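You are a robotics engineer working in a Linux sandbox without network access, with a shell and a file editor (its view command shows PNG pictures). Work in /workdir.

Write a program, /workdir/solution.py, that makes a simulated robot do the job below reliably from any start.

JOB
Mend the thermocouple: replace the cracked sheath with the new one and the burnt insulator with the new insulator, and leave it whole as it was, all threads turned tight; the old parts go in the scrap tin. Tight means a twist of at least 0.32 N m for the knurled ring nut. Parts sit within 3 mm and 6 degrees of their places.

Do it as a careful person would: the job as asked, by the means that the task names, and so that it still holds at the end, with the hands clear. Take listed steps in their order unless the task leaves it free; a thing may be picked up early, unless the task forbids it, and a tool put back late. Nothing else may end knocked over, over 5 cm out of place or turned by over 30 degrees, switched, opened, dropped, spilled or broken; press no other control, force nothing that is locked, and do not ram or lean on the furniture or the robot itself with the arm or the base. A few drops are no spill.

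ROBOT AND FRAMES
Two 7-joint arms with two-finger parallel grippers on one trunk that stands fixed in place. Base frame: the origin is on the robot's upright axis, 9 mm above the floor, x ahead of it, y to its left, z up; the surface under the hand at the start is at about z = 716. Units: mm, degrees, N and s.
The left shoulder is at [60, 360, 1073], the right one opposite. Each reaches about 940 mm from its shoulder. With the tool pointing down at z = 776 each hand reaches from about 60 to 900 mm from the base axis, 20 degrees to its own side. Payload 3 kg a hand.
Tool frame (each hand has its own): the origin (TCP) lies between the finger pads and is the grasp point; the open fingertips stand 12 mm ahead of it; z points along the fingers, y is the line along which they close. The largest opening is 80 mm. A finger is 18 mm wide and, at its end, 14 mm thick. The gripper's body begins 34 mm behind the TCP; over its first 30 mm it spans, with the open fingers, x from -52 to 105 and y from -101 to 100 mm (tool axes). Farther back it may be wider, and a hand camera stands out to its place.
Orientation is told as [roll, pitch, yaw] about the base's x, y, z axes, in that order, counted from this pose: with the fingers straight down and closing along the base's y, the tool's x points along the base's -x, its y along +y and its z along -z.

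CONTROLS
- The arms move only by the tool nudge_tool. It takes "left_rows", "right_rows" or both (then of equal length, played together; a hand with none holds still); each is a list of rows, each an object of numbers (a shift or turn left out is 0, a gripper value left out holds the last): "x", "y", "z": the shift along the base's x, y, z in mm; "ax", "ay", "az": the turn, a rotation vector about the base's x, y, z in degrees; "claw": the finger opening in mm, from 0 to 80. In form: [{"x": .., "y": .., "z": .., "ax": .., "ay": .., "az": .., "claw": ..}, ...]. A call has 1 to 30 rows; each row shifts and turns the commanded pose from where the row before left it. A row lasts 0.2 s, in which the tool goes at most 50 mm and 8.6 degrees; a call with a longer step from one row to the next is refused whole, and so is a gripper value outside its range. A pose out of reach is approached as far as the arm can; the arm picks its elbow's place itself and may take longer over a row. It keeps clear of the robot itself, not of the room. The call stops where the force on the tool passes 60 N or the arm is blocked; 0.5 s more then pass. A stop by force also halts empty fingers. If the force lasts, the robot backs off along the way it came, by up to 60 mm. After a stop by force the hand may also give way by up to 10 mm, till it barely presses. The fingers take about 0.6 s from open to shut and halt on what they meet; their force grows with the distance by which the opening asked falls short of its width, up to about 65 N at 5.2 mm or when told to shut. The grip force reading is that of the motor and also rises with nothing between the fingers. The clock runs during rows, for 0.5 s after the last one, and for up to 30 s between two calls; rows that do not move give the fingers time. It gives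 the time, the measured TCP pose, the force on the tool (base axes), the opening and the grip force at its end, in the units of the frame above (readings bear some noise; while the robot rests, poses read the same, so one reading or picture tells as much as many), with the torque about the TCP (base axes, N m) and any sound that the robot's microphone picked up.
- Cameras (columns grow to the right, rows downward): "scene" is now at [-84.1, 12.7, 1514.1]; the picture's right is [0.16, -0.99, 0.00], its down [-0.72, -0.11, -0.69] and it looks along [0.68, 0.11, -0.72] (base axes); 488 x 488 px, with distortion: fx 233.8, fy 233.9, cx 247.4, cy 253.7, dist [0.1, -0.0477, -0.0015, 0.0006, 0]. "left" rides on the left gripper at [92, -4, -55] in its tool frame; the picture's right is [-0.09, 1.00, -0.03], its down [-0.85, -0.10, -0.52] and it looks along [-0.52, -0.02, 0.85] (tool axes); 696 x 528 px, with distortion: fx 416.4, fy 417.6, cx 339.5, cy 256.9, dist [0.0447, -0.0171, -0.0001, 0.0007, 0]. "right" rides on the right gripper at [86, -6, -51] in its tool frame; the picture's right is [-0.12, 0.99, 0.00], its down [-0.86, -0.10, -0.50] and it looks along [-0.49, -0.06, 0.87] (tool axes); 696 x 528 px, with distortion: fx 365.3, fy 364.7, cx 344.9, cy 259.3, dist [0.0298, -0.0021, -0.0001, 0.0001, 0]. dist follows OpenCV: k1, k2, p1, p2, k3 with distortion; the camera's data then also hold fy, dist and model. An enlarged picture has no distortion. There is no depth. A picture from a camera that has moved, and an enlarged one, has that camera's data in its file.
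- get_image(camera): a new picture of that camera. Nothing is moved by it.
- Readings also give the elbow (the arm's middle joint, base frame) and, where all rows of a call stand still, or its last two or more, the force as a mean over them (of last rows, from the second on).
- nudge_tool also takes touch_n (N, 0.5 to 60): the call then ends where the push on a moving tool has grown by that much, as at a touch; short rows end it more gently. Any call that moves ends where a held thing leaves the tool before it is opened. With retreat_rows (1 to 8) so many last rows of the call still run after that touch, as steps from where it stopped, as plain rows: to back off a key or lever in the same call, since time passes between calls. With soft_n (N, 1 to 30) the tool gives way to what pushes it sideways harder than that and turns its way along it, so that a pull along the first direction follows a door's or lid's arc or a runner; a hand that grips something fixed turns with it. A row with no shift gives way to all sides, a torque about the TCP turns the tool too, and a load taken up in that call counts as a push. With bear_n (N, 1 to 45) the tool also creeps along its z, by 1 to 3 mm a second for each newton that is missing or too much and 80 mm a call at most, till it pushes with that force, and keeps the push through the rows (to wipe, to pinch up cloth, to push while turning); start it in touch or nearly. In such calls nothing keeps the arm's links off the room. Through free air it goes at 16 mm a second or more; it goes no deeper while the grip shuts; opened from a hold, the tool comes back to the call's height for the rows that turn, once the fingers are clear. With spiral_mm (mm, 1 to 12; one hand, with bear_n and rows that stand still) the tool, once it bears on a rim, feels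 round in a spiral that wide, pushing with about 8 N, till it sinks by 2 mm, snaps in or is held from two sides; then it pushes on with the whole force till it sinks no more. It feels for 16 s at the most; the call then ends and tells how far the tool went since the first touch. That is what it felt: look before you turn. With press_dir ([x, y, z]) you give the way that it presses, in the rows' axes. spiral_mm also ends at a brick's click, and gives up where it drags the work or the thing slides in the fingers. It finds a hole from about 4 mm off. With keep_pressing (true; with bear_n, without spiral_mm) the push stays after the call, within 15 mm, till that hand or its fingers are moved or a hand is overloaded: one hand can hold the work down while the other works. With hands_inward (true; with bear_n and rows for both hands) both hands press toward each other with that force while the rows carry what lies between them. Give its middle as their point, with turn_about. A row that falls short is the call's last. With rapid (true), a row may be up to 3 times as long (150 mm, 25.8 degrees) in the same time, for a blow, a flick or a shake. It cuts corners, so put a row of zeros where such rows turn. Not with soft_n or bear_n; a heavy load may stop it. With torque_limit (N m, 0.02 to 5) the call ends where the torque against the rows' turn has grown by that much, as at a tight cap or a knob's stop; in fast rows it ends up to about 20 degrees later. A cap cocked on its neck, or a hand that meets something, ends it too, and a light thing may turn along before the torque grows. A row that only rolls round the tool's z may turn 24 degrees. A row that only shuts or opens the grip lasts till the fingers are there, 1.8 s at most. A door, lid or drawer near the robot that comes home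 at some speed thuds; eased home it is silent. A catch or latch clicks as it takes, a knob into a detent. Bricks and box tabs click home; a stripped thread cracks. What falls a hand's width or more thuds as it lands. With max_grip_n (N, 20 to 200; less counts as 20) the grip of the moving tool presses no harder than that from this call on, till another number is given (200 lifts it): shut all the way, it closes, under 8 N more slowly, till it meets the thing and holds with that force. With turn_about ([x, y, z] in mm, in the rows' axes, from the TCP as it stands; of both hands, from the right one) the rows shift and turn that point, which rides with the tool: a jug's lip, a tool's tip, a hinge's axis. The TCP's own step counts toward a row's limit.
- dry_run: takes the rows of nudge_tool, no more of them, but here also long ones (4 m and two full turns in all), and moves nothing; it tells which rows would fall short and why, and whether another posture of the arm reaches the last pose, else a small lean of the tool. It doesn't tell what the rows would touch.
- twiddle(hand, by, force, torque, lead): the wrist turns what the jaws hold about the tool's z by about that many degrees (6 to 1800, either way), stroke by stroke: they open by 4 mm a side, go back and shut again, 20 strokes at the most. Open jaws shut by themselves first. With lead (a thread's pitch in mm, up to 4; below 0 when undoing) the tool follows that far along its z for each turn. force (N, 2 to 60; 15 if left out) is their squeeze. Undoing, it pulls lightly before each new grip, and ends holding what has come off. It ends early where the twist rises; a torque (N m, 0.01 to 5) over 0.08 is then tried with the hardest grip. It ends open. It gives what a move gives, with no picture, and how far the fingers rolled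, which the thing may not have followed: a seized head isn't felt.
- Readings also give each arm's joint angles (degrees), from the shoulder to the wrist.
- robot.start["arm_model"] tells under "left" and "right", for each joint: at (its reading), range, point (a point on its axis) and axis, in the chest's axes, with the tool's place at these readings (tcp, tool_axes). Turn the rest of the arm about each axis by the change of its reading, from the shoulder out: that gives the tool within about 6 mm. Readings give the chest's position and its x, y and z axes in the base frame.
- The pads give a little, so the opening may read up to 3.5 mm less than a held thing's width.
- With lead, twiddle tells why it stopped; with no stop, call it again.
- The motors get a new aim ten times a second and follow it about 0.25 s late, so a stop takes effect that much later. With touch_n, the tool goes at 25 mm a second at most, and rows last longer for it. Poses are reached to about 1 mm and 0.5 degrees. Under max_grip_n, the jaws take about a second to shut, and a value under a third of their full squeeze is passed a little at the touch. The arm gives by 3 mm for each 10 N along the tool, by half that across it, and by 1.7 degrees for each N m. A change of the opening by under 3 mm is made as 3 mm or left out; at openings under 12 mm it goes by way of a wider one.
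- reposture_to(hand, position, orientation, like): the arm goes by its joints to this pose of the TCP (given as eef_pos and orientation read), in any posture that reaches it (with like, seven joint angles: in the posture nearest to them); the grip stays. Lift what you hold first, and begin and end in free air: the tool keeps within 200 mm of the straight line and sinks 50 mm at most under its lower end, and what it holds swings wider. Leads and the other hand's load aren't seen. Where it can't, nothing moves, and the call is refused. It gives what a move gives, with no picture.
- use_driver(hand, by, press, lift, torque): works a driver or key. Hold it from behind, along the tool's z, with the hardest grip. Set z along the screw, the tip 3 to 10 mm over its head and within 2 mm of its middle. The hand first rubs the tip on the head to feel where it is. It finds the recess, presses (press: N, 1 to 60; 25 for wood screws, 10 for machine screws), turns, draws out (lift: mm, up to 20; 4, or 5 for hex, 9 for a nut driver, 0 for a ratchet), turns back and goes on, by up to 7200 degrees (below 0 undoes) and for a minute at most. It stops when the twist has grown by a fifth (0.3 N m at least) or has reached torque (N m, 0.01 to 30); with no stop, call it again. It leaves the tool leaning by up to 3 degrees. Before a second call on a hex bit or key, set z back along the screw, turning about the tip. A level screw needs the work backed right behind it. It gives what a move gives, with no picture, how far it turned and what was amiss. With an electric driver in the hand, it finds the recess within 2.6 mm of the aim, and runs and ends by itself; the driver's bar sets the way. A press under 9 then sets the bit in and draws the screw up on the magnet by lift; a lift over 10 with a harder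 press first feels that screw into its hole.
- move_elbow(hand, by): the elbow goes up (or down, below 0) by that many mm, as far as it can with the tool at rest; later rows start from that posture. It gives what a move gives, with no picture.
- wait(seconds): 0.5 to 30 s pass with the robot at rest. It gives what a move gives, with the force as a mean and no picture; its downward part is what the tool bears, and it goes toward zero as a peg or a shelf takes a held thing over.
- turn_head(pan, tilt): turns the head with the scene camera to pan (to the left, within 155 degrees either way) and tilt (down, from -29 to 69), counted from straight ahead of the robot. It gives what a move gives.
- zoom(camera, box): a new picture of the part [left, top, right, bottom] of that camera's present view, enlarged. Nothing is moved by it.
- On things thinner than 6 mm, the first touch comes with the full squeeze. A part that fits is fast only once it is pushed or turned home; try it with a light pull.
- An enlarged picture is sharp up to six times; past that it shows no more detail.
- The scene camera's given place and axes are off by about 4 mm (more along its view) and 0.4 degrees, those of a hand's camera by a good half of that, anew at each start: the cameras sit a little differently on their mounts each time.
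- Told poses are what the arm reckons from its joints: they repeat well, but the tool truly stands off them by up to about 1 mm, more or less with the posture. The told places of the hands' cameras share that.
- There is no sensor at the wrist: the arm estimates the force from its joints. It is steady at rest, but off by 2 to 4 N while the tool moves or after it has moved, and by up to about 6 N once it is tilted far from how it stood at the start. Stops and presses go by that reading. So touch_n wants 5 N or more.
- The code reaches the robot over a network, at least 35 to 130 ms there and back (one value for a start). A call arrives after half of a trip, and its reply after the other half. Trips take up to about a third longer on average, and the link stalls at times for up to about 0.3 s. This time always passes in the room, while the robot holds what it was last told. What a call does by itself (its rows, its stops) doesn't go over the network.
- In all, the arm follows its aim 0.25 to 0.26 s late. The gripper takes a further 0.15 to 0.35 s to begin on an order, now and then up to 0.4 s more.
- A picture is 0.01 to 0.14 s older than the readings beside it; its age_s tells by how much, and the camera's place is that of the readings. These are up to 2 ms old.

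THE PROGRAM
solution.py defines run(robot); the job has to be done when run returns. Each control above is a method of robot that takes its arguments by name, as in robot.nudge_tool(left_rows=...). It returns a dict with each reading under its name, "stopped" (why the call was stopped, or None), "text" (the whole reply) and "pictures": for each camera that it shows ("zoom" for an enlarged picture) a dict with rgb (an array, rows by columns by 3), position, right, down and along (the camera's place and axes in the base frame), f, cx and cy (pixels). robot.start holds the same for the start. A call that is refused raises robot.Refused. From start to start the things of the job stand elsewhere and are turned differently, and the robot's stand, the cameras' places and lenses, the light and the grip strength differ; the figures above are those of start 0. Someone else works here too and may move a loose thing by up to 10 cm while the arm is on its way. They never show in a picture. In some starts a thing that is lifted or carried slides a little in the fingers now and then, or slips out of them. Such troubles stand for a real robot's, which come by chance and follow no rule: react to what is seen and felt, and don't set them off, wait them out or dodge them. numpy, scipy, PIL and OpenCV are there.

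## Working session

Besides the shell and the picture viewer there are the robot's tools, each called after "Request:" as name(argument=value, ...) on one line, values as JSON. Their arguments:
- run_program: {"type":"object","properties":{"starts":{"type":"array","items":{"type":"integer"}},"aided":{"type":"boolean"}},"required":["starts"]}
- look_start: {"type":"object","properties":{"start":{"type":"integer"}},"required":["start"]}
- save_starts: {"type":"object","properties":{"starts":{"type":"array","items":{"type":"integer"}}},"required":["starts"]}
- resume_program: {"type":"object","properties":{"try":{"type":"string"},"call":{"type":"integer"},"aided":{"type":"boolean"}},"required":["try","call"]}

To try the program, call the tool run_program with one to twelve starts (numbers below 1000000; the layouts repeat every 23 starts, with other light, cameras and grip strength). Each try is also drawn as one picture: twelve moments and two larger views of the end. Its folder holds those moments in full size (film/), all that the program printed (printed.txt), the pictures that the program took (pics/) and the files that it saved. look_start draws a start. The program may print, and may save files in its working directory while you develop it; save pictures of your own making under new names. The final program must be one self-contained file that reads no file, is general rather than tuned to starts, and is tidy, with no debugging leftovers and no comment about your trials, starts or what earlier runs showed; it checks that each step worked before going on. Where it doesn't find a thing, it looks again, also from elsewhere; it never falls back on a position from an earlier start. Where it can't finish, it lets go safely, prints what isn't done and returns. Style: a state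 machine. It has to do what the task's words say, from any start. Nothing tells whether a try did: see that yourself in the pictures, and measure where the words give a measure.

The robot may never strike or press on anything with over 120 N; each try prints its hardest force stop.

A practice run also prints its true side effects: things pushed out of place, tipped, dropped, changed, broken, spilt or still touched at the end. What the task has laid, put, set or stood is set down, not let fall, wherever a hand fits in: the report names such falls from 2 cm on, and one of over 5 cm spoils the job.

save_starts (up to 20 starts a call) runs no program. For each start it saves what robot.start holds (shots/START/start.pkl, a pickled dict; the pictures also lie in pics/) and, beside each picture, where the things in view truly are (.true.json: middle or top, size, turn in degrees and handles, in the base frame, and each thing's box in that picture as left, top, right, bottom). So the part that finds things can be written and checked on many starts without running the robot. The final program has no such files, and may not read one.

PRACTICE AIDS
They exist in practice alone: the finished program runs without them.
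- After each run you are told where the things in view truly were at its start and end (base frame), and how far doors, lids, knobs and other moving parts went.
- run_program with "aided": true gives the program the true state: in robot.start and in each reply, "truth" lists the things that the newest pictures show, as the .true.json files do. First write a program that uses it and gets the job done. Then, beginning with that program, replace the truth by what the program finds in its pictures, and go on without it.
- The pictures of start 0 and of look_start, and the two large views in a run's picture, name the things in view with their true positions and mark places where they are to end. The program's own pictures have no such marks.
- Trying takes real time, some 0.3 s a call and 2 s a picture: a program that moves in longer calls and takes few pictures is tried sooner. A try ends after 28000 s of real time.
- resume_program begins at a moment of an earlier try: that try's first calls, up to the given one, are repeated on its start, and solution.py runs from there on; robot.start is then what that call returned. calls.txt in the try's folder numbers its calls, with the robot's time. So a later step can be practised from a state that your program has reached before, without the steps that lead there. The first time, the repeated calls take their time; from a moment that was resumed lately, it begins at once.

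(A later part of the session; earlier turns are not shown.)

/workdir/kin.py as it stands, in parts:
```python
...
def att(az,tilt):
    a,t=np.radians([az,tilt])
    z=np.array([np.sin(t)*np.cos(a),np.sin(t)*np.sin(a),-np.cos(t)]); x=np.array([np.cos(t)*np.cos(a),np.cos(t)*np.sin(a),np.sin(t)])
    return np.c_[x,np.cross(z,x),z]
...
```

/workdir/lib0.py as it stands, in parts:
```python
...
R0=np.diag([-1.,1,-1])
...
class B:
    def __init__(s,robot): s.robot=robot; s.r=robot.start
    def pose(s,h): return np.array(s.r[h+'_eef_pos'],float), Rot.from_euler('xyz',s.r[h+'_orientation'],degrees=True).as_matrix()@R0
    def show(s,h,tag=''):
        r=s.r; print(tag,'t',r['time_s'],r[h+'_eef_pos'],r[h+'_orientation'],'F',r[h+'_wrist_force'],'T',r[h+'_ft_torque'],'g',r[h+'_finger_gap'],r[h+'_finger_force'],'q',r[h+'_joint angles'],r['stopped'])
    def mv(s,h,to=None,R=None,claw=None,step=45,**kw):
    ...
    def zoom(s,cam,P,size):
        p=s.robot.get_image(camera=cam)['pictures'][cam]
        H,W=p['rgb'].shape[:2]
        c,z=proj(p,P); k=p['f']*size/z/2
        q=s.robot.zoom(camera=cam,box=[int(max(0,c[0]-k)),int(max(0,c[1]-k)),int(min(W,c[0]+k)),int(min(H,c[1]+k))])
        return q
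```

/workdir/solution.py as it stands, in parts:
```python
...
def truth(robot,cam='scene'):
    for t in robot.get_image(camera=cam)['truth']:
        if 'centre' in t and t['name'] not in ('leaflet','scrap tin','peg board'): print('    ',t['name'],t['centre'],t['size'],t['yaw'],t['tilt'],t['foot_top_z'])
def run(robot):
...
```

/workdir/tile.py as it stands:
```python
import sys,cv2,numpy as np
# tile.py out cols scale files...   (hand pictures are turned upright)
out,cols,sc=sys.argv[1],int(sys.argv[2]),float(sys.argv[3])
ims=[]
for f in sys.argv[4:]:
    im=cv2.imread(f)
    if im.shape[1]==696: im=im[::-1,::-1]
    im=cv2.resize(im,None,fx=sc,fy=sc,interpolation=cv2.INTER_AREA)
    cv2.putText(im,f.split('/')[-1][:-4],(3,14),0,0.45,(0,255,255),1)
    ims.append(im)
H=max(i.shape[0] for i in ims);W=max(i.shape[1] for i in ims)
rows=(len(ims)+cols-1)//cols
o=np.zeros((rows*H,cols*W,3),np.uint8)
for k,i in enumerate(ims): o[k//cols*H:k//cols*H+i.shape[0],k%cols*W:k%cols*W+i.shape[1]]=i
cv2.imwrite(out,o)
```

```bash
cd /workdir && grep -v "insulator\| sheath" runs/007_start0/printed.txt | grep -v "^right_\|^left_\|^chest" | cut -c1-420 | head -40; ls runs/007_start0/pics | grep zoom.png; python3 tile.py v/t.jpg 2 1 runs/007_start0/pics/*_zoom.png
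```

```text
mv t 2.6 [740.4, -229.7, 930.4] [0.2, -25.2, 70.0] F [-1.3, -0.5, 0.8] T [-0.12, -0.17, 0.02] g 80.0 0.1 q [-3.0, 30.1, 11.8, 102.1, 26.5, 39.9, -82.6] None
 t 5.0 [787.1, 84.7, 1008.1] [0.2, 49.9, 89.9] F [2.0, 1.3, -1.2] T [-0.45, 0.19, 0.06] g 80.0 0.1 q [12.7, 42.4, -1.8, 73.4, 56.7, 66.2, 75.7] None
time_s: 5.0
rig
mv t 6.9 [786.4, 74.8, 806.3] [0.1, 50.0, 90.3] F [0.6, -0.2, -1.6] T [-0.19, 0.17, -0.19] g 56.0 0.1 q [11.8, 61.4, 2.3, 68.4, 60.9, 55.9, 63.9] None
mv t 8.7 [787.7, 64.1, 778.3] [0.0, 50.0, 90.2] F [1.2, 0.5, 2.6] T [0.01, 0.22, 0.02] g 56.0 0.2 q [12.4, 65.9, 2.9, 64.4, 60.9, 54.8, 63.8] None
shut t 10.7 [785.6, 63.5, 778.6] [0.4, 50.2, 90.2] F [-5.5, 0.0, 1.8] T [-0.56, 0.18, -0.21] g 42.2 65.5 q [12.3, 65.9, 2.9, 64.5, 60.8, 55.2, 63.8] None
turn t 13.3 [784.0, 62.0, 778.7] [0.3, 50.3, 150.3] F [-10.6, 1.8, 2.5] T [-0.55, 0.34, 0.07] g 42.0 65.1 q [23.2, 61.6, 4.5, 69.5, 132.7, 1.6, 41.5] None
time_s: 13.3
left joints allow a turn about the tool's z of: [320.0, -120.0]
head pan, tilt: [9.0, 46.5]
     knurled ring nut [787.0, 62.0, 773.0] [43.0, 43.0, 20.0] -20.0 0 [763.0, 783.0]
open t 14.9 [784.0, 62.1, 778.6] [0.4, 50.2, 150.4] F [1.5, -0.5, 0.2] T [-0.07, 0.5, 0.04] g 54.0 0.0 q [23.3, 61.5, 4.3, 69.6, 132.9, 1.6, 41.5] None
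mv t 17.3 [789.9, 65.0, 777.3] [-0.9, 49.8, 89.3] F [2.3, 0.0, 0.4] T [-0.08, 0.24, -0.11] g 54.0 0.2 q [10.2, 66.5, 6.4, 64.0, 57.1, 53.3, 64.4] None
shut t 19.0 [785.8, 63.0, 778.1] [-0.1, 49.9, 89.4] F [-13.1, 2.0, 6.7] T [-0.04, 0.52, -0.25] g 41.6 64.9 q [10.2, 66.2, 6.5, 64.4, 57.0, 53.9, 64.5] None
turn t 21.6 [784.4, 62.1, 778.5] [-0.1, 49.8, 149.6] F [-20.5, -2.4, 4.5] T [0.09, 0.03, 0.0] g 41.8 65.0 q [19.9, 62.5, 9.3, 67.7, 132.4, -0.9, 37.3] None
     knurled ring nut [787.0, 62.0, 773.0] [43.0, 43.0, 20.0] 46.0 0 [763.0, 783.0]
open t 23.4 [784.3, 62.0, 778.6] [-0.1, 49.8, 149.5] F [0.3, -1.6, 0.5] T [-0.27, 0.28, 0.02] g 53.8 0.1 q [20.0, 62.4, 9.1, 67.9, 132.6, -0.8, 37.3] None
mv t 25.6 [791.1, 65.1, 777.5] [-0.1, 50.0, 90.4] F [-2.3, -1.0, 2.4] T [-0.09, 0.36, 0.01] g 54.0 1.7 q [8.3, 66.9, 9.5, 63.7, 54.2, 52.2, 65.9] None
shut t 27.7 [785.8, 62.3, 776.9] [0.4, 50.5, 90.3] F [-17.6, -3.5, 6.7] T [0.24, 0.06, -0.07] g 42.0 64.6 q [8.2, 66.6, 9.8, 64.7, 54.6, 52.5, 65.3] None
turn t 30.3 [785.3, 61.3, 777.2] [0.5, 50.2, 150.6] F [-21.6, -1.4, 3.6] T [-0.95, 0.25, 0.12] g 41.8 64.5 q [19.2, 63.1, 10.0, 66.6, 136.0, -1.2, 33.5] None
     knurled ring nut [787.0, 62.0, 773.0] [43.0, 43.0, 20.0] 72.0 0 [763.0, 783.0]
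open t 32.5 [785.3, 61.4, 777.1] [0.5, 50.2, 150.5] F [1.4, -1.7, 0.5] T [-0.07, 0.38, 0.16] g 54.0 0.1 q [19.2, 62.9, 9.9, 66.9, 136.1, -1.0, 33.5] None
mv t 34.8 [791.4, 65.6, 775.7] [-0.8, 49.8, 89.3] F [-5.9, -2.3, 0.4] T [0.13, 0.08, -0.13] g 54.4 3.4 q [5.0, 67.9, 15.1, 63.7, 48.0, 50.2, 67.1] None
shut t 36.5 [785.8, 62.2, 775.7] [-0.1, 49.9, 89.2] F [-25.9, -2.4, 6.5] T [-0.11, -0.05, -0.21] g 41.8 65.1 q [5.0, 67.5, 15.3, 64.6, 48.0, 50.5, 66.9] None
turn t 39.2 [785.5, 61.4, 775.6] [-0.2, 49.5, 149.7] F [-39.5, -9.2, 8.0] T [0.86, -0.47, 0.12] g 42.0 65.4 q [17.1, 64.3, 13.4, 64.8, 135.7, -3.6, 30.4] None
     knurled ring nut [787.0, 62.0, 773.0] [43.0, 43.0, 20.0] 76.0 0 [763.0, 783.0]
open t 40.9 [786.0, 61.4, 774.9] [-0.3, 49.1, 149.7] F [0.1, -0.4, 0.1] T [-0.11, 0.19, 0.11] g 54.0 0.0 q [16.8, 64.7, 14.1, 64.2, 134.8, -4.3, 30.7] None
mv t 43.4 [791.2, 68.2, 776.9] [-0.7, 50.8, 89.5] F [-7.7, -2.3, -4.3] T [0.01, 0.18, -0.26] g 54.6 4.5 q [2.2, 68.4, 19.1, 64.4, 45.0, 49.2, 67.4] None
shut t 45.1 [785.7, 63.1, 776.2] [0.4, 51.0, 89.9] F [-22.7, -3.9, 1.2] T [-0.01, 0.5, -0.42] g 41.8 63.9 q [2.3, 68.0, 19.2, 65.1, 45.1, 49.5, 67.6] None
turn t 47.6 [784.4, 62.3, 776.2] [0.2, 50.6, 139.1] F [0.2, -2.5, 0.8] T [-0.7, 0.25, -0.04] g 41.8 65.5 q [-2.4, 70.6, 43.4, 69.7, 101.1, -8.9, 32.7] stopped in row 9 (left hand): the force on the tool passed its limit at 69 N (the readings are from after the stop); the commanded pose is now the measured one
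     knurled ring nut [787.0, 62.0, 773.0] [43.0, 43.0, 20.0] 65.0 0 [763.0, 783.0]
open t 49.8 [784.5, 62.3, 776.3] [0.3, 50.6, 139.2] F [1.8, -0.6, 1.4] T [-0.06, 0.53, -0.08] g 53.8 0.1 q [-2.1, 70.2, 42.7, 69.6, 102.4, -8.5, 32.1] None
mv t 51.9 [787.5, 64.2, 776.4] [-0.2, 49.7, 90.0] F [1.4, -0.5, -0.4] T [-0.22, 0.17, -0.07] g 53.8 0.0 q [2.9, 67.5, 18.6, 65.6, 44.7, 48.4, 68.3] None
shut t 53.6 [785.9, 63.0, 776.2] [0.3, 49.8, 89.9] F [-8.5, -0.2, 2.4] T [-0.1, 0.09, -0.14] g 42.2 65.4 q [2.9, 67.6, 18.6, 65.4, 44.6, 49.0, 68.3] None
turn t 56.4 [783.9, 61.8, 775.9] [0.0, 49.7, 150.1] F [-14.9, 6.9, 2.7] T [-0.65, 0.72, 0.36] g 42.2 65.4 q [-10.2, 85.9, 66.8, 74.8, 53.3, -33.1, 64.1] None
     knurled ring nut [787.0, 62.0, 773.0] [43.0, 43.0, 20.0] 130.0 0 [763.0, 783.0]
open t 58.4 [783.8, 61.7, 775.8] [0.0, 49.7, 150.1] F [0.4, -1.5, -1.1] T [0.05, 0.07, 0.02] g 54.2 0.1 q [-10.3, 86.0, 67.0, 74.9, 52.9, -33.3, 64.3] None
mv t 60.5 [790.8, 65.8, 778.7] [0.2, 50.0, 90.1] F [-0.6, 1.2, -0.3] T [-0.47, -0.02, 0.02] g 54.2 0.1 q [1.0, 68.6, 21.4, 64.5, 41.3, 48.5, 69.8] None
008_zoom.png
048_zoom.png
```

View /workdir/v/t.jpg

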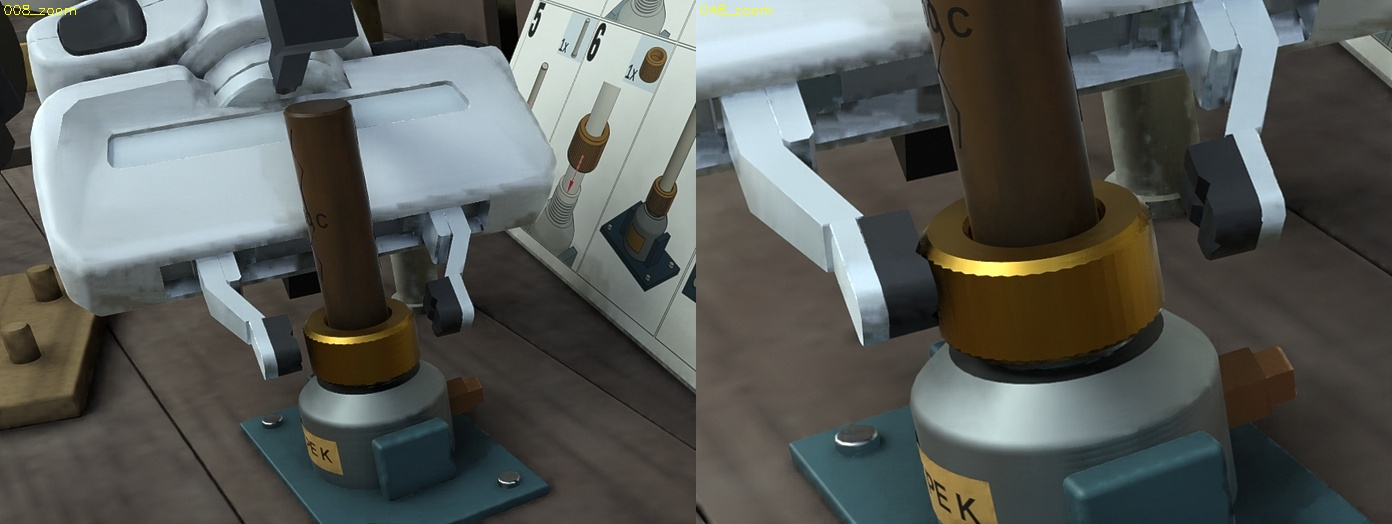

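```bash
cd /workdir && grep "^{" runs/007_start0/printed.txt | cut -c1-700; cat > lib1.py <<'E'
class B1(B):
    def __init__(s,robot):
        B.__init__(s,robot); s.c={h:s.pose(h) for h in ('left','right')}
    def show(s,h,tag=''):
        r=s.r; p,R=s.pose(h)
        extra=[l for l in r['text'].split('\n') if not l.startswith(('left','right','time_s','chest','head'))]
        print(tag,'t',r['time_s'],r[h+'_eef_pos'],'err',np.round(p-s.c[h][0],1),np.round(Rot.from_matrix(R@s.c[h][1].T).as_rotvec(degrees=True),1),'F',r[h+'_wrist_force'],'T',r[h+'_ft_torque'],'g',r[h+'_finger_gap'],r[h+'_finger_force'],'q',[round(x) for x in r[h+'_joint angles']],extra or '')
    def rows(s,h,rows,tag='',**kw):
        p,R=s.c[h]
        for w in rows:
            p=p+[w.get(k,0) for k in 'xyz']; R=Rot.from_rotvec([w.get('a'+k,0) for k in 'xyz'],degrees=True).as_matrix()@R
        s.r=s.robot.nudge_tool(**{h+'_rows':rows},**kw)
        s.c[h]=(p,R); s.show(h,tag)
        if s.r['stopped'] or 'bear_n' in kw or 'soft_n' in kw: s.c[h]=s.pose(h)
    def path(s,h,poses,tag='mv',claw=None,step=45,**kw):
        p,Rc=s.c[h]; rows=[]
        for to,R in poses:
            d=to-p; w=Rot.from_matrix(R@Rc.T).as_rotvec(degrees=True)
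            n=int(max(np.linalg.norm(d)/step,np.linalg.norm(w)/8))+1
            row=dict(zip(('x','y','z','ax','ay','az'),map(float,np.r_[d,w]/n)))
            if claw is not None: row['claw']=claw
            rows+=[row]*n; p,Rc=to,R
        for i in range(0,len(rows),30):
            s.rows(h,rows[i:i+30],tag,**kw)
            if s.r['stopped']: break
    def mv(s,h,to,R,**kw): s.path(h,[(np.array(to,float),R)],**kw)
    def repo(s,h,p,R,like=None):
        s.r=s.robot.reposture_to(hand=h,position=list(map(float,p)),orientation=list(Rot.from_matrix(R@R0).as_euler('xyz',degrees=True)),like=like); s.c[h]=(np.array(p,float),R); s.show(h,'repo')
def truth(robot,cam='scene',only=None):
    for t in robot.get_image(camera=cam)['truth']:
        if 'centre' in t and t['name'] not in ('leaflet','scrap tin','peg board') and (not only or only in t['name']): print('    ',t['name'],t['centre'],t['size'],t['yaw'],t['tilt'],t['foot_top_z'])
def tcp(P,R): return np.array(P,float)-3.5*R[:,2]
E
(cat lib0.py; sed -n '/^def rot/,/^if __name__/p' kin.py | head -n -1; cat lib1.py) > base.py; cp base.py solution.py; cat >> solution.py <<'E'
def run(robot):
    b=B1(robot); h='left'
    N=np.array([786,61.5,775.5])
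    b.mv('right',[740,-230,930],att(-110,-25))
    R=att(-105,50)
    b.repo(h,tcp(N+[0,20,230],R),R,[21,59,-3,77,85,37,63])
    b.mv(h,tcp(N+[0,10,30],R),R,claw=56)
    b.mv(h,tcp(N,R),R,touch_n=8)
    arc=lambda a,c,dz=0:[(tcp(N+[0,0,dz*(i+1)/10],att(x,50)),att(x,50)) for i,x in enumerate(np.linspace(a,c,11)[1:])]
    for k in range(18):
        b.rows(h,[dict(claw=0)],'shut')
        b.path(h,arc(-105,-45,0.25),'turn'); N[2]+=0.25
        z0=b.pose(h)[0][2]
        b.rows(h,[dict(z=2),dict(z=2),{},{}],'pull')
        truth(robot,'right','nut')
        if b.r[h+'_wrist_force'][2]>-4 and b.pose(h)[0][2]-z0>3: break
        b.rows(h,[dict(z=-4),dict(claw=54)],'open')
        b.path(h,arc(-45,-105),'back')
    b.zoom('right',N,100)
E
```

```text
{'stopped': None, 'text': 'left hand would fall short: row 3, 4 (row 3: joint 6 at its end (1 is at the shoulder); short by 1.0 mm and 26.0 degrees; no clear posture reaches the last pose from here)', 'left hand would fall short': 'row 3, 4 (row 3: joint 6 at its end (1 is at the shoulder); short by 1.0 mm and 26.0 degrees; no clear posture reaches the last pose from here)', 'truth': [{'name': 'insulator', 'centre': [591.0, 337.0, 741.0], 'size': [15.0, 15.0, 23.0], 'yaw': 83.0, 'tilt': 0, 'foot_top_z': [730.0, 752.0]}, {'name': 'sheath', 'centre': [854.0, 221.0, 760.0], 'size': [31.0, 30.0, 88.0], 'yaw': 12.0, 'tilt': 0, 'foot_top_z': [716.0, 805.0]}, {'name': 'knurled ring nut', 'centre': 
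```

Request:
run_program(starts=[0], aided=true)

```text
start 0: the program ran to its end; ended at 188 s after 114 calls; force stops 0; side effects: the hand isn't clear of probe sleeve old; probe nut was turned back after it was tightened; picture: runs/008_start0/film.png
truly, at the start (base frame, mm): insulator middle [591.0, 337.0, 741.0], turned 83.0 degrees; sheath middle [854.0, 221.0, 760.0], turned 12.0 degrees; knurled ring nut middle [787.0, 62.0, 772.0], turned -83.0 degrees; cracked sheath middle [787.0, 62.0, 816.0], turned -83.0 degrees; scrap tin top [711.0, -139.0, 720.0], turned -92.0 degrees; peg board middle [628.0, 281.0, 731.0], turned -100.0 degrees; scrap tin middle [711.0, -139.0, 733.0], turned -92.0 degrees
truly, at the end (base frame, mm): insulator middle [591.0, 337.0, 741.0], turned 83.0 degrees; sheath middle [854.0, 221.0, 760.0], turned 12.0 degrees; knurled ring nut middle [787.0, 62.0, 775.0], turned -87.0 degrees; cracked sheath middle [787.0, 62.0, 816.0], turned -83.0 degrees; scrap tin top [711.0, -139.0, 720.0], turned -92.0 degrees; scrap tin middle [711.0, -139.0, 733.0], turned -92.0 degrees; leaflet middle [1028.0, 183.0, 846.0], turned -93.0 degrees; peg board middle [628.0, 281.0, 731.0], turned -100.0 degrees
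T [-0.15, 0.21, -0.03] g 41.8 64.9 q [4, 78, 18, 44, 35, 68, 68] 
turn t 162.9 [783.3, 63.3, 777.2] err [-0.8 -0.1 -4.5] [0.1 0.2 0.1] F [-0.5, -3.3, 0.4] T [-0.04, 0.22, 0.1] g 41.8 64.9 q [-2, 67, 40, 78, 79, -5, 56] 
pull t 164.4 [783.3, 63.3, 777.3] err [-0.8 -0.1 -8.4] [0.1 0.1 0.1] F [-2.1, -1.3, -9.4] T [-0.08, 0.12, 0.15] g 41.8 64.9 q [-2, 67, 40, 78, 79, -5, 56] 
     knurled ring nut [787.0, 62.0, 775.0] [43.0, 43.0, 20.0] 152.0 0 [765.0, 785.0]
open t 165.7 [784.2, 63.0, 777.8] err [ 0.1 -0.4 -3.9] [0.1 0.  0.1] F [0.5, -1.7, -0.6] T [-0.16, 0.33, 0.04] g 53.8 0.0 q [-2, 67, 40, 78, 79, -5, 56] 
back t 168.4 [786.2, 63.9, 777.8] err [-0.5 -0.2 -3.9] [-0.1 -0.1 -0.2] F [0.8, 0.6, 1.3] T [0.05, 0.19, -0.02] g 53.8 0.0 q [4, 78, 18, 44, 35, 69, 68] 
shut t 170.1 [786.3, 64.0, 777.7] err [-0.4 -0.1 -4. ] [-0.2 -0.  -0.1] F [1.0, 0.4, 1.1] T [0.06, 0.25, -0.12] g 41.8 65.5 q [4, 78, 18, 44, 35, 69, 68] 
turn t 172.8 [783.7, 63.1, 777.6] err [-0.4 -0.3 -4.4] [-0.  -0.1  0.3] F [0.2, -0.9, 1.7] T [-0.05, 0.39, -0.14] g 41.8 64.9 q [-3, 68, 41, 77, 80, -5, 54] 
pull t 174.2 [783.7, 63.1, 777.6] err [-0.4 -0.3 -8.4] [-0.  -0.1  0.2] F [-1.2, -0.6, -8.6] T [0.01, 0.31, -0.11] g 41.8 64.7 q [-3, 68, 41, 78, 80, -5, 54] 
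     knurled ring nut [787.0, 62.0, 775.0] [43.0, 43.0, 20.0] -148.0 0 [765.0, 785.0]
open t 175.7 [783.9, 63.1, 777.9] err [-0.2 -0.3 -4.1] [ 0.  -0.2  0.2] F [0.4, -1.5, 2.2] T [0.13, 0.32, 0.13] g 54.0 0.0 q [-3, 68, 41, 78, 80, -5, 54] 
back t 178.4 [786.5, 64.7, 777.6] err [-0.2  0.6 -4.4] [ 0.1  0.  -0.3] F [1.5, 1.5, 1.0] T [-0.32, 0.08, 0.02] g 54.0 0.1 q [5, 78, 18, 43, 35, 69, 68] 
shut t 180.1 [786.5, 64.2, 777.4] err [-0.2  0.1 -4.6] [ 0.1  0.1 -0.3] F [0.4, 1.4, 0.9] T [-0.27, 0.26, 0.04] g 41.8 64.2 q [5, 78, 18, 43, 35, 69, 68] 
turn t 182.7 [783.4, 63.4, 777.3] err [-0.7  0.  -4.9] [-0.   0.2  0. ] F [-0.9, -3.5, 0.1] T [-0.12, 0.09, 0.07] g 41.8 65.0 q [-2, 67, 40, 78, 79, -5, 56] 
pull t 184.1 [783.4, 63.5, 777.3] err [-0.7  0.1 -8.9] [-0.   0.2 -0.1] F [2.0, -4.4, -9.7] T [0.39, 0.01, -0.04] g 41.8 65.2 q [-2, 67, 40, 78, 79, -4, 56] 
     knurled ring nut [787.0, 62.0, 775.0] [43.0, 43.0, 20.0] -87.0 0 [765.0, 785.0]
open t 185.6 [783.6, 63.3, 778.0] err [-0.5 -0.1 -4.2] [0.1 0.1 0. ] F [1.4, -1.0, 0.3] T [-0.2, 0.19, 0.08] g 54.0 0.0 q [-2, 67, 40, 78, 79, -4, 56] 
back t 188.2 [786.3, 63.9, 777.8] err [-0.4 -0.2 -4.4] [ 0.2 -0.1 -0.1] F [0.1, -0.6, -0.9] T [-0.15, 0.21, 0.03] g 54.0 0.1 q [4, 78, 18, 44, 35, 68, 68]
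```

```bash
cd /workdir && sed -n 1,22p runs/008_start0/printed.txt | sed 's/ T \[[^]]*\]//' | cut -c1-260; grep knurled runs/008_start0/printed.txt | awk '{printf "%s %s | ",$6,$10}'; echo; grep -c "\['" runs/008_start0/printed.txt; grep "^back" runs/008_start0/printed.txt | sed 's/.*err//; s/F.*q/q/' 
```

```text
mv t 2.6 [740.4, -229.7, 930.4] err [0.4 0.3 0.4] [0.2 0.1 0.1] F [-1.3, -0.5, 0.8] g 80.0 0.1 q [-3, 30, 12, 102, 26, 40, -83] 
repo t 5.3 [786.8, 83.8, 1007.3] err [ 0.1 -0.3 -0.4] [-0.1  0.1 -0.2] F [2.1, 1.7, -1.3] g 80.0 0.1 q [4, 53, 10, 56, 43, 80, 75] 
mv t 6.9 [787.0, 74.3, 807.8] err [0.3 0.2 0.1] [-0.2 -0.1 -0.1] F [0.8, 0.8, -1.0] g 56.0 0.1 q [6, 72, 11, 49, 42, 71, 66] 
mv t 8.9 [786.3, 64.2, 777.3] err [-0.4  0.1 -0.4] [-0.1  0.  -0.2] F [1.4, 1.7, 1.9] g 56.0 0.0 q [7, 78, 11, 43, 42, 70, 66] 
shut t 10.6 [786.6, 64.4, 777.6] err [-0.1  0.3 -0.1] [-0.1 -0.  -0.1] F [0.9, 1.6, 2.2] g 42.4 64.5 q [7, 78, 11, 43, 42, 70, 66] 
turn t 13.2 [783.0, 63.5, 777.6] err [-1.1  0.1 -0.4] [-0.2 -0.3  0.1] F [-2.0, -0.4, 0.9] g 42.4 65.0 q [4, 63, 30, 77, 92, 1, 51] 
pull t 14.6 [783.0, 63.5, 777.6] err [-1.1  0.1 -4.4] [-0.1 -0.3 -0. ] F [-2.0, -0.7, -7.4] g 42.4 64.2 q [4, 63, 30, 77, 92, 1, 51] 
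     knurled ring nut [787.0, 62.0, 773.0] [43.0, 43.0, 20.0] -23.0 0 [763.0, 783.0]
open t 15.9 [784.2, 63.3, 777.7] err [ 0.1 -0.1 -0.3] [-0.2  0.2 -0. ] F [1.0, -1.1, 0.6] g 54.4 0.2 q [4, 63, 29, 77, 90, 2, 54] 
back t 18.6 [786.2, 64.2, 777.6] err [-0.5  0.1 -0.4] [ 0.2 -0.1 -0.2] F [-0.4, 1.5, 1.4] g 54.4 0.0 q [7, 78, 12, 44, 40, 70, 67] 
shut t 21.0 [786.4, 64.0, 777.1] err [-0.3 -0.1 -0.9] [ 0.1 -0.2 -0.1] F [2.8, 1.5, 0.1] g 42.2 65.0 q [7, 78, 12, 44, 40, 70, 67] 
turn t 23.6 [783.8, 63.1, 777.1] err [-0.3 -0.3 -1.1] [-0.  -0.1  0.2] F [-3.8, -0.9, -2.2] g 42.2 64.5 q [3, 64, 32, 77, 90, 0, 52] 
pull t 25.1 [783.8, 63.1, 777.1] err [-0.3 -0.3 -5.1] [-0.  -0.1 -0. ] F [-2.5, -0.1, -10.9] g 42.2 64.8 q [3, 64, 32, 77, 90, 0, 52] 
     knurled ring nut [787.0, 62.0, 773.0] [43.0, 43.0, 20.0] 35.0 0 [763.0, 783.0]
open t 27.1 [784.0, 63.4, 777.1] err [-0.1  0.  -1.1] [-0.  -0.1 -0.1] F [1.2, -1.2, -0.3] g 54.2 0.1 q [3, 64, 32, 77, 90, 0, 52] 
back t 29.7 [785.9, 64.2, 777.6] err [-0.8  0.1 -0.6] [ 0.1 -0.1 -0.1] F [1.8, -0.7, 0.0] g 54.2 0.0 q [6, 78, 13, 44, 39, 70, 67] 
shut t 31.5 [786.5, 64.3, 777.6] err [-0.2  0.2 -0.6] [-0.1 -0.  -0.1] F [2.9, -0.3, -0.8] g 42.0 64.7 q [6, 78, 14, 44, 40, 70, 67] 
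turn t 34.3 [783.6, 63.4, 777.4] err [-0.5  0.  -1.1] [-0.1 -0.2  0.1] F [-0.4, 0.3, -1.8] g 42.0 64.6 q [1, 65, 34, 77, 89, -1, 51] 
pull t 35.7 [783.7, 63.4, 777.4] err [-0.4  0.  -5.1] [-0.1 -0.2 -0. ] F [0.8, -1.2, -14.5] g 42.0 64.9 q [1, 65, 34, 77, 88, -1, 52] 
     knurled ring nut [787.0, 62.0, 773.0] [43.0, 43.0, 20.0] 94.0 0 [763.0, 783.0]
open t 37.0 [784.0, 63.0, 778.1] err [-0.1 -0.4 -0.4] [-0.1 -0.2 -0. ] F [1.3, -1.2, 0.5] g 54.0 0.0 q [1, 65, 34, 77, 88, -1, 52] 
back t 40.4 [786.9, 64.0, 778.1] err [ 0.2 -0.1 -0.4] [0.2 0.  0.2] F [1.6, 0.6, -0.7] g 54.0 0.0 q [6, 78, 14, 44, 38, 69, 67] 
773.0] -23.0 | 773.0] 35.0 | 773.0] 94.0 | 773.0] 153.0 | 773.0] -147.0 | 773.0] -85.0 | 774.0] -28.0 | 774.0] 29.0 | 774.0] 89.0 | 774.0] 150.0 | 774.0] -150.0 | 774.0] -90.0 | 774.0] -30.0 | 775.0] 31.0 | 775.0] 92.0 | 775.0] 152.0 | 775.0] -148.0 | 775.0] -87.0 | 
0
 [-0.5  0.1 -0.4] [ 0.2 -0.1 -0.2] q [7, 78, 12, 44, 40, 70, 67] 
 [-0.8  0.1 -0.6] [ 0.1 -0.1 -0.1] q [6, 78, 13, 44, 39, 70, 67] 
 [ 0.2 -0.1 -0.4] [0.2 0.  0.2] q [6, 78, 14, 44, 38, 69, 67] 
 [ 0.   0.  -1.1] [ 0.2 -0.1 -0.2] q [6, 78, 14, 43, 38, 70, 67] 
 [-0.7 -0.7 -1.7] [ 0.3 -0.1 -0.2] q [6, 78, 15, 44, 38, 69, 68] 
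 [-0.2  0.3 -0.7] [ 0.2  0.  -0.3] q [5, 78, 16, 44, 37, 69, 68] 
 [-0.4  0.6 -2.5] [0.1 0.  0.1] q [5, 78, 16, 45, 37, 69, 68] 
 [-0.6 -0.1 -2.4] [ 0.1 -0.1  0.1] q [5, 78, 17, 45, 36, 68, 68] 
 [-0.2  0.  -2.3] [-0.1 -0.2  0. ] q [5, 78, 17, 44, 36, 69, 68] 
 [-0.7  0.6 -2.9] [ 0.  -0.2  0.1] q [4, 78, 17, 45, 36, 68, 68] 
 [-0.8 -0.3 -2.3] [-0.2  0.1 -0.1] q [4, 78, 18, 44, 35, 69, 68] 
 [-0.3  0.4 -2.6] [ 0.2 -0.2  0.1] q [4, 78, 18, 45, 35, 68, 68] 
 [-0.3 -0.2 -3. ] [ 0.2 -0.3  0. ] q [4, 78, 18, 45, 35, 68, 68] 
 [-0.5  0.3 -3.3] [ 0.1 -0.  -0.1] q [4, 78, 18, 44, 35, 69, 68] 
 [-0.2  0.2 -4.3] [ 0.3 -0.1 -0.1] q [4, 78, 18, 44, 35, 68, 68] 
 [-0.5 -0.2 -3.9] [-0.1 -0.1 -0.2] q [4, 78, 18, 44, 35, 69, 68] 
 [-0.2  0.6 -4.4] [ 0.1  0.  -0.3] q [5, 78, 18, 43, 35, 69, 68] 
 [-0.4 -0.2 -4.4] [ 0.2 -0.1 -0.1] q [4, 78, 18, 44, 35, 68, 68] 
```

```bash
cd /workdir
python3 - <<'E'
import re
s=open('lib1.py').read()
s=s.replace("""        p,R=s.c[h]
        for w in rows:
""","""        p,R=s.c[h]
        acc=np.zeros(6); out=[]; K=('x','y','z','ax','ay','az')
        for w in rows:
            acc+=[w.get(k,0) for k in K]; v=np.round(acc,1); acc-=v
            out.append({**w,**{k:float(x) for k,x in zip(K,v)}})
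        rows=out
        for w in rows:
""")
open('lib1.py','w').write(s)
E
(cat lib0.py; sed -n '/^def rot/,/^if __name__/p' kin.py | head -n -1; cat lib1.py) > base.py; cp base.py solution.py; cat >> solution.py <<'E'
def run(robot):
    b=B1(robot); h='left'
    N=np.array([786,61.5,775.5])
    b.c[h]=(tcp(N,att(-105,50)),att(-105,50))
    N[2]+=2.5; b.mv(h,tcp(N,att(-105,50)),att(-105,50))
    arc=lambda a,c,dz=0:[(tcp(N+[0,0,dz*(i+1)/8],att(x,50)),att(x,50)) for i,x in enumerate(np.linspace(a,c,9)[1:])]
    for k in range(36):
        b.rows(h,[dict(claw=0)],'shut')
        b.path(h,arc(-105,-45,0.16),'turn'); N[2]+=0.16
        z0=b.pose(h)[0][2]
        b.rows(h,[dict(z=2),dict(z=2),{},{}],'pull')
        if b.r[h+'_wrist_force'][2]>-4 and b.pose(h)[0][2]-z0>2.5: print('free after',k+1); break
        b.rows(h,[dict(z=-4),dict(claw=54)],'open')
        b.path(h,arc(-45,-105),'back')
    truth(robot,'right')
    b.zoom('right',N,100)
    b.rows(h,[dict(z=5)]*4,touch_n=10)
    b.zoom('right',N,100)
    b.rows(h,[dict(z=5)]*18,touch_n=10)
    b.zoom('right',N+[0,0,50],200)
    truth(robot,'right')
E
```

```text
(no output)
```

Request:
resume_program(try="runs/008_start0", call=114, aided=true)

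```text
start 0: the program ran to its end; ended at 379 s after 109 calls; force stops 0; side effects: probe nut is still touched; picture: runs/009_start0/film.png
truly, at the start (base frame, mm): insulator middle [591.0, 337.0, 741.0], turned 83.0 degrees; sheath middle [854.0, 221.0, 760.0], turned 12.0 degrees; knurled ring nut middle [787.0, 62.0, 772.0], turned -83.0 degrees; cracked sheath middle [787.0, 62.0, 816.0], turned -83.0 degrees; scrap tin top [711.0, -139.0, 720.0], turned -92.0 degrees; peg board middle [628.0, 281.0, 731.0], turned -100.0 degrees; scrap tin middle [711.0, -139.0, 733.0], turned -92.0 degrees
truly, at the end (base frame, mm): insulator middle [591.0, 337.0, 741.0], turned 83.0 degrees; sheath middle [854.0, 221.0, 760.0], turned 12.0 degrees; knurled ring nut middle [788.0, 63.0, 892.0], turned 31.0 degrees; cracked sheath middle [788.0, 63.0, 816.0], turned -83.0 degrees; scrap tin top [711.0, -139.0, 720.0], turned -92.0 degrees; scrap tin middle [711.0, -139.0, 733.0], turned -92.0 degrees; leaflet middle [1028.0, 183.0, 846.0], turned -93.0 degrees; peg board middle [628.0, 281.0, 731.0], turned -100.0 degrees
 354.9 [784.0, 63.1, 783.1] err [-0.1 -0.3 -0. ] [ 0.1  0.2 -0.1] F [-0.1, -2.1, -0.2] T [-0.08, 0.16, 0.18] g 53.6 0.1 q [-2, 66, 40, 79, 78, -4, 58] 
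back t 357.8 [786.5, 63.9, 783.3] err [-0.2 -0.2  0.2] [ 0.1 -0.1 -0.1] F [0.6, 0.8, -1.6] T [-0.2, 0.24, -0.01] g 53.6 0.0 q [4, 77, 18, 45, 35, 68, 68] 
shut t 359.5 [786.4, 64.0, 783.4] err [-0.3 -0.1  0.3] [ 0.1 -0.  -0.2] F [-3.7, 1.4, -0.2] T [-0.14, 0.23, 0.08] g 41.6 64.6 q [4, 78, 18, 45, 35, 69, 68] 
turn t 361.7 [783.5, 63.1, 783.0] err [-0.6 -0.3 -0.2] [0.1 0.1 0.3] F [-2.3, 1.9, -0.1] T [-0.44, 0.14, -0.07] g 41.6 65.0 q [-2, 66, 40, 79, 78, -5, 57] 
pull t 363.1 [783.5, 63.1, 783.0] err [-0.6 -0.3 -4.2] [0.1 0.1 0.1] F [-2.1, 0.5, -7.4] T [-0.36, -0.01, -0.08] g 41.6 65.2 q [-2, 66, 40, 79, 78, -5, 57] 
open t 364.7 [784.5, 63.3, 784.2] err [ 0.4 -0.1  1. ] [0.2 0.1 0.2] F [-0.7, -2.2, -1.3] T [-0.19, 0.12, 0.2] g 53.6 0.0 q [-2, 66, 39, 79, 78, -5, 58] 
back t 366.9 [786.7, 64.7, 783.8] err [0.  0.6 0.6] [-0.  -0.1  0.1] F [2.6, 0.9, -0.1] T [-0.47, 0.24, -0.32] g 53.6 0.1 q [4, 77, 18, 45, 35, 68, 68] 
shut t 368.7 [786.4, 63.9, 783.9] err [-0.3 -0.2  0.7] [-0.  -0.1 -0.2] F [-1.9, 1.9, 1.6] T [-0.39, 0.32, -0.18] g 41.6 64.9 q [4, 77, 18, 45, 35, 69, 68] 
turn t 370.9 [784.1, 63.4, 783.8] err [0.  0.  0.4] [-0.   0.   0.1] F [-0.7, -1.7, 0.5] T [-0.16, 0.36, 0.23] g 41.6 64.9 q [-3, 66, 40, 79, 78, -5, 57] 
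pull t 372.3 [785.1, 63.6, 787.5] err [1.  0.2 0.1] [ 0.  0. -0.] F [0.4, 1.1, 0.0] T [-0.22, 0.32, -0.17] g 41.6 64.9 q [-2, 66, 40, 79, 78, -4, 58] 
free after 20
     insulator [591.0, 337.0, 741.0] [15.0, 15.0, 23.0] 83.0 0 [730.0, 752.0]
     sheath [854.0, 221.0, 760.0] [31.0, 30.0, 88.0] 12.0 0 [716.0, 805.0]
     knurled ring nut [788.0, 63.0, 782.0] [43.0, 43.0, 20.0] 31.0 0 [772.0, 792.0]
     cracked sheath [788.0, 63.0, 816.0] [31.0, 30.0, 88.0] -83.0 0 [772.0, 860.0]
 t 374.1 [784.8, 62.6, 807.7] err [ 0.7 -0.8  0.3] [ 0.  0. -0.] F [1.8, -1.7, -1.1] T [-0.13, 0.44, -0.02] g 41.6 64.9 q [-2, 62, 38, 81, 77, -3, 62] 
 t 378.5 [784.6, 63.5, 897.7] err [0.5 0.1 0.3] [ 0.  0. -0.] F [1.0, -0.8, -1.8] T [-0.34, 0.23, -0.27] g 41.6 65.3 q [4, 47, 28, 90, 71, 3, 80] 
     insulator [591.0, 337.0, 741.0] [15.0, 15.0, 23.0] 83.0 0 [730.0, 752.0]
     sheath [854.0, 221.0, 760.0] [31.0, 30.0, 88.0] 12.0 0 [716.0, 805.0]
     knurled ring nut [788.0, 63.0, 892.0] [43.0, 43.0, 20.0] 31.0 0 [882.0, 902.0]
     cracked sheath [788.0, 63.0, 816.0] [31.0, 30.0, 88.0] -83.0 0 [772.0, 860.0]
```

```bash
cd /workdir; ls runs; grep -a "free after" runs/009*/printed.txt;  python3 tile.py v/t.jpg 3 0.8 runs/009*/pics/*_zoom.png
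```

```text
002_start1
004_start0
005_start0
007_start0
008_start0
009_start0
free after 20
```

View /workdir/v/t.jpg

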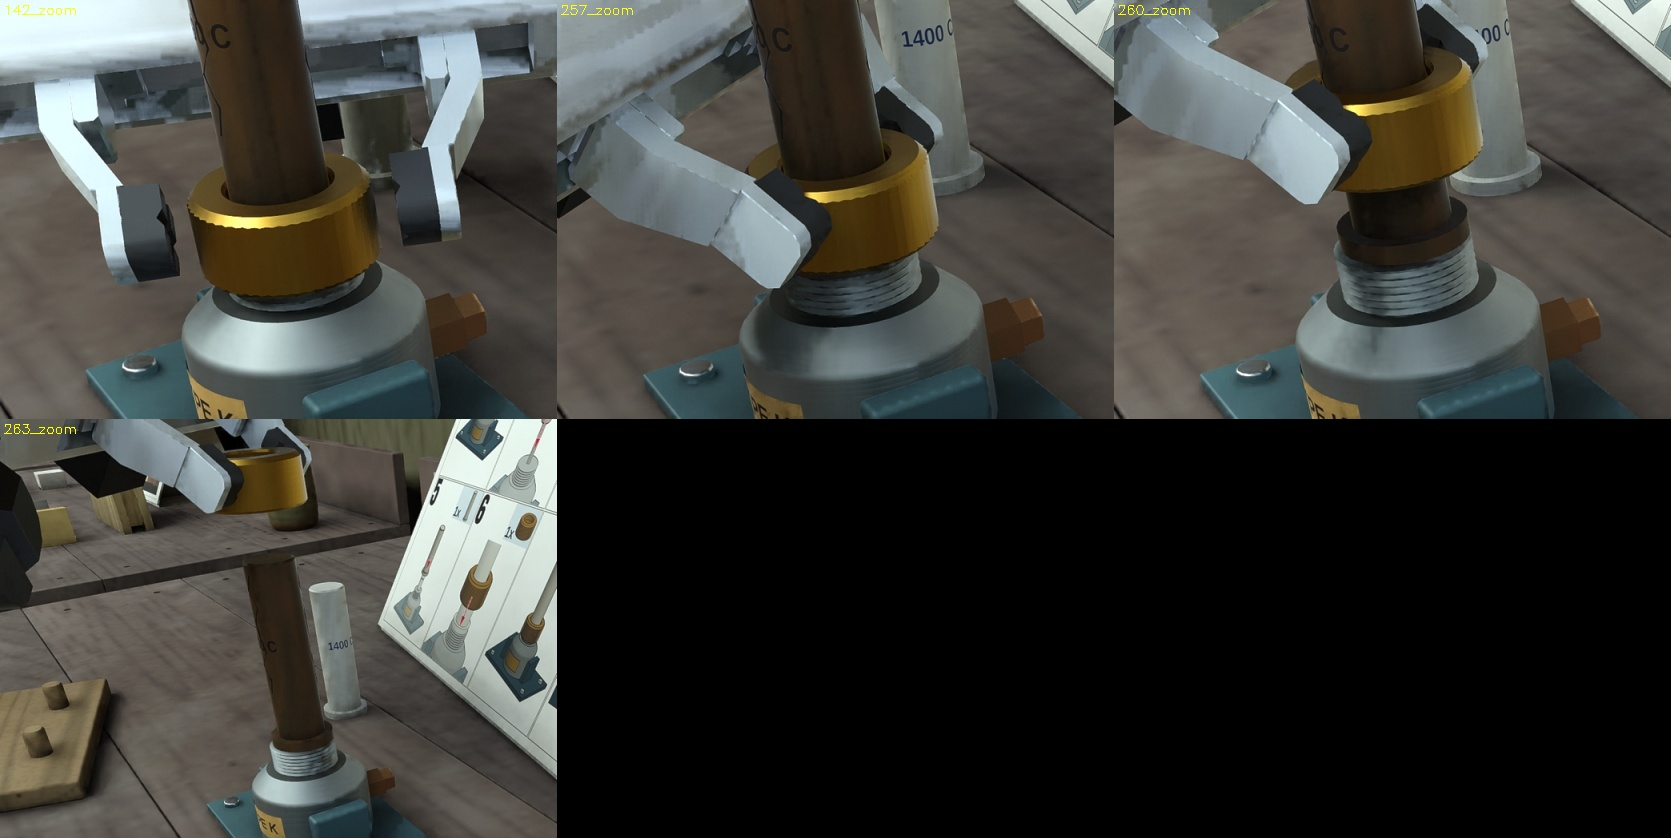

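```bash
cd /workdir && tail -4 runs/009_start0/calls.txt; head -2 runs/009_start0/calls.txt; ls -l --time-style=full-iso runs/009_start0/pics | awk '{print $7,$9}' | grep png; ls -l --time-style=full-iso runs/008_start0/pics | awk '{print $7,$9}' | grep png | head -8
```

```text
220 378.5 s nudge_tool
221 378.6 s get_image
222 378.7 s zoom
223 378.8 s get_image
1 2.6 s nudge_tool
2 5.3 s reposture_to
00:00:00.000000000 142_zoom.png
00:00:00.000000000 255_right.png
00:00:00.000000000 256_right.png
00:00:00.000000000 257_zoom.png
00:00:00.000000000 259_right.png
00:00:00.000000000 260_zoom.png
00:00:00.000000000 262_right.png
00:00:00.000000000 263_zoom.png
00:00:00.000000000 264_right.png
00:00:00.000000000 000_left.png
00:00:00.000000000 000_right.png
00:00:00.000000000 000_scene.png
00:00:00.000000000 010_right.png
00:00:00.000000000 018_right.png
00:00:00.000000000 026_right.png
00:00:00.000000000 034_right.png
00:00:00.000000000 041_right.png
```

```bash
cd /workdir
cp base.py solution.py; cat >> solution.py <<'E'
def run(robot):
    b=B1(robot); h='left'
    N=np.array([786.3,61.7,0]); R=att(-45,50)
    b.c[h]=(np.array([784.1,63.4,897.4]),R)
    R=att(-80,50)
    b.mv(h,tcp([670,110,880],R),R)
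    b.mv(h,tcp([670,110,740],R),R)
    b.mv(h,tcp([670,110,720],R),R,step=2,touch_n=6)
    truth(robot,'right','nut')
    b.rows(h,[dict(claw=56),dict(z=40),dict(z=45),dict(z=45),dict(z=45),dict(z=45)])
    R=att(160,-15)
    b.path(h,[(np.array([720,130,950.]),att(-130,20)),(tcp(N+[0,0,920],R),R)],claw=40)
    b.mv(h,tcp(N+[0,0,848],R),R)
    b.rows(h,[dict(claw=0)],'shut')
    b.mv(h,tcp(N+[0,0,945],R),R,step=5,touch_n=15)
    b.zoom('right',N+[0,0,840],200); b.zoom('left',N+[0,0,815],110)
    truth(robot,'right')
    b.mv(h,tcp([730,180,945],R),R)
    b.mv(h,tcp([730,180,800],R),R)
    b.mv(h,tcp([730,180,780],R),R,step=2,touch_n=6)
    b.rows(h,[dict(claw=40),dict(z=45),dict(z=45),dict(z=45)])
    for k in range(3):
        z=772+22.8*(3-k)-5
        b.mv(h,tcp(N+[0,0,900],R),R,claw=28)
        b.mv(h,tcp(N+[0,0,z],R),R,step=20)
        b.rows(h,[dict(claw=0)],'shut')
        b.mv(h,tcp(N+[0,0,875],R),R,step=5,touch_n=15)
        b.zoom('right',N+[0,0,830],130)
        truth(robot,'right','insul')
        if k<2:
            P=np.array([640+40*k,30,0])
            b.mv(h,tcp(P+[0,0,880],R),R)
            b.mv(h,tcp(P+[0,0,742],R),R)
            b.mv(h,tcp(P+[0,0,725],R),R,step=2,touch_n=6)
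            b.rows(h,[dict(claw=28),dict(z=45),dict(z=45),dict(z=45),dict(z=35)])
    b.zoom('right',N+[0,0,855],50); b.zoom('left',N+[0,0,855],50); b.zoom('right',N+[0,0,775],60)
E
```

```text
(no output)
```

Request:
resume_program(try="runs/009_start0", call=223, aided=true)

```text
start 0: the program crashed; ended at 442 s after 51 calls; force stops 0; side effects: the hand isn't clear of probe sleeve; picture: runs/010_start0/film.png
truly, at the start (base frame, mm): insulator middle [591.0, 337.0, 741.0], turned 83.0 degrees; sheath middle [854.0, 221.0, 760.0], turned 12.0 degrees; knurled ring nut middle [787.0, 62.0, 772.0], turned -83.0 degrees; cracked sheath middle [787.0, 62.0, 816.0], turned -83.0 degrees; scrap tin top [711.0, -139.0, 720.0], turned -92.0 degrees; peg board middle [628.0, 281.0, 731.0], turned -100.0 degrees; scrap tin middle [711.0, -139.0, 733.0], turned -92.0 degrees
truly, at the end (base frame, mm): insulator middle [787.0, 62.0, 783.0], turned -83.0 degrees; insulator middle [681.0, 30.0, 728.0], turned -85.0 degrees; insulator middle [591.0, 337.0, 741.0], turned 83.0 degrees; sheath middle [854.0, 221.0, 760.0], turned 12.0 degrees; knurled ring nut middle [671.0, 110.0, 726.0], turned -4.0 degrees; cracked sheath middle [731.0, 181.0, 760.0], turned -83.0 degrees; burnt insulator middle [639.0, 29.0, 728.0], turned -85.0 degrees; scrap tin top [711.0, -139.0, 720.0], turned -92.0 degrees; scrap tin middle [711.0, -139.0, 733.0], turned -92.0 degrees; leaflet middle [1028.0, 183.0, 846.0], turned -93.0 degrees; peg board middle [628.0, 281.0, 731.0], turned -100.0 degrees
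 -1.5] T [-0.16, 0.22, 0.05] g 13.2 64.9 q [18, 51, 10, 98, -27, 18, 28] 
mv t 433.2 [678.4, 30.5, 738.0] err [-0.7  0.2  9.6] [-0.1  0.1  0. ] F [1.4, -0.3, -0.2] T [-0.08, 0.27, 0.07] g 13.2 64.8 q [18, 52, 9, 97, -27, 18, 28] ["stopped in row 7 (left hand): the force on the tool changed by as much as was asked; the commanded pose now lies on the row's line, as far along as the tool got"]
 t 435.1 [677.9, 31.1, 907.8] err [-0.5  0.6 -0.2] [0. 0. 0.] F [0.4, -0.3, -0.1] T [-0.11, -0.02, 0.05] g 28.2 0.1 q [13, 32, 17, 104, -20, 32, 22] 
mv t 436.3 [785.7, 62.8, 903.7] err [0.3 0.8 0.3] [-0.2  0.2 -0. ] F [-0.9, -0.6, 0.7] T [-0.13, -0.06, 0.01] g 28.2 0.0 q [10, 47, 16, 79, -18, 42, 12] 
mv t 438.1 [786.8, 62.0, 812.8] err [ 1.4  0.  19.6] [-0.6 -1.6  0. ] F [-11.1, 4.8, 30.2] T [-0.21, 0.02, 0.02] g 28.2 0.0 q [12, 56, 13, 78, -20, 32, 13] 
shut t 439.3 [786.8, 61.4, 812.7] err [ 1.4 -0.6 19.5] [-0.6 -1.6  0.1] F [-10.1, 2.6, 32.1] T [-0.28, 0.92, -0.29] g 5.6 65.0 q [12, 56, 13, 78, -20, 32, 13] 
mv t 441.4 [786.7, 61.4, 812.7] err [  1.3  -0.6 -65.7] [-0.5 -1.3  0.1] F [4.0, -2.8, -2.3] T [-0.43, -0.34, 0.17] g 5.6 65.2 q [12, 56, 13, 78, -19, 32, 13] ["stopped in row 7 (left hand): the force on the tool changed by as much as was asked; the commanded pose now lies on the row's line, as far along as the tool got"]
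     insulator [787.0, 62.0, 783.0] [15.0, 15.0, 23.0] -83.0 0 [772.0, 795.0]
     insulator [681.0, 30.0, 728.0] [15.0, 15.0, 23.0] -85.0 0 [716.0, 739.0]
     insulator [591.0, 337.0, 741.0] [15.0, 15.0, 23.0] 83.0 0 [730.0, 752.0]
     burnt insulator [639.0, 29.0, 728.0] [15.0, 15.0, 23.0] -85.0 0 [716.0, 739.0]
Traceback (most recent call last):
  File "solution.py", line 135, in run
    b.zoom('right',N+[0,0,855],50); b.zoom('left',N+[0,0,855],50); b.zoom('right',N+[0,0,775],60)
                                    ~~~~~~^^^^^^^^^^^^^^^^^^^^^^^
  File "solution.py", line 30, in zoom
    q=s.robot.zoom(camera=cam,box=[int(max(0,c[0]-k)),int(max(0,c[1]-k)),int(min(W,c[0]+k)),int(min(H,c[1]+k))])
Refused: 600 is not a number from 0 to 528
```

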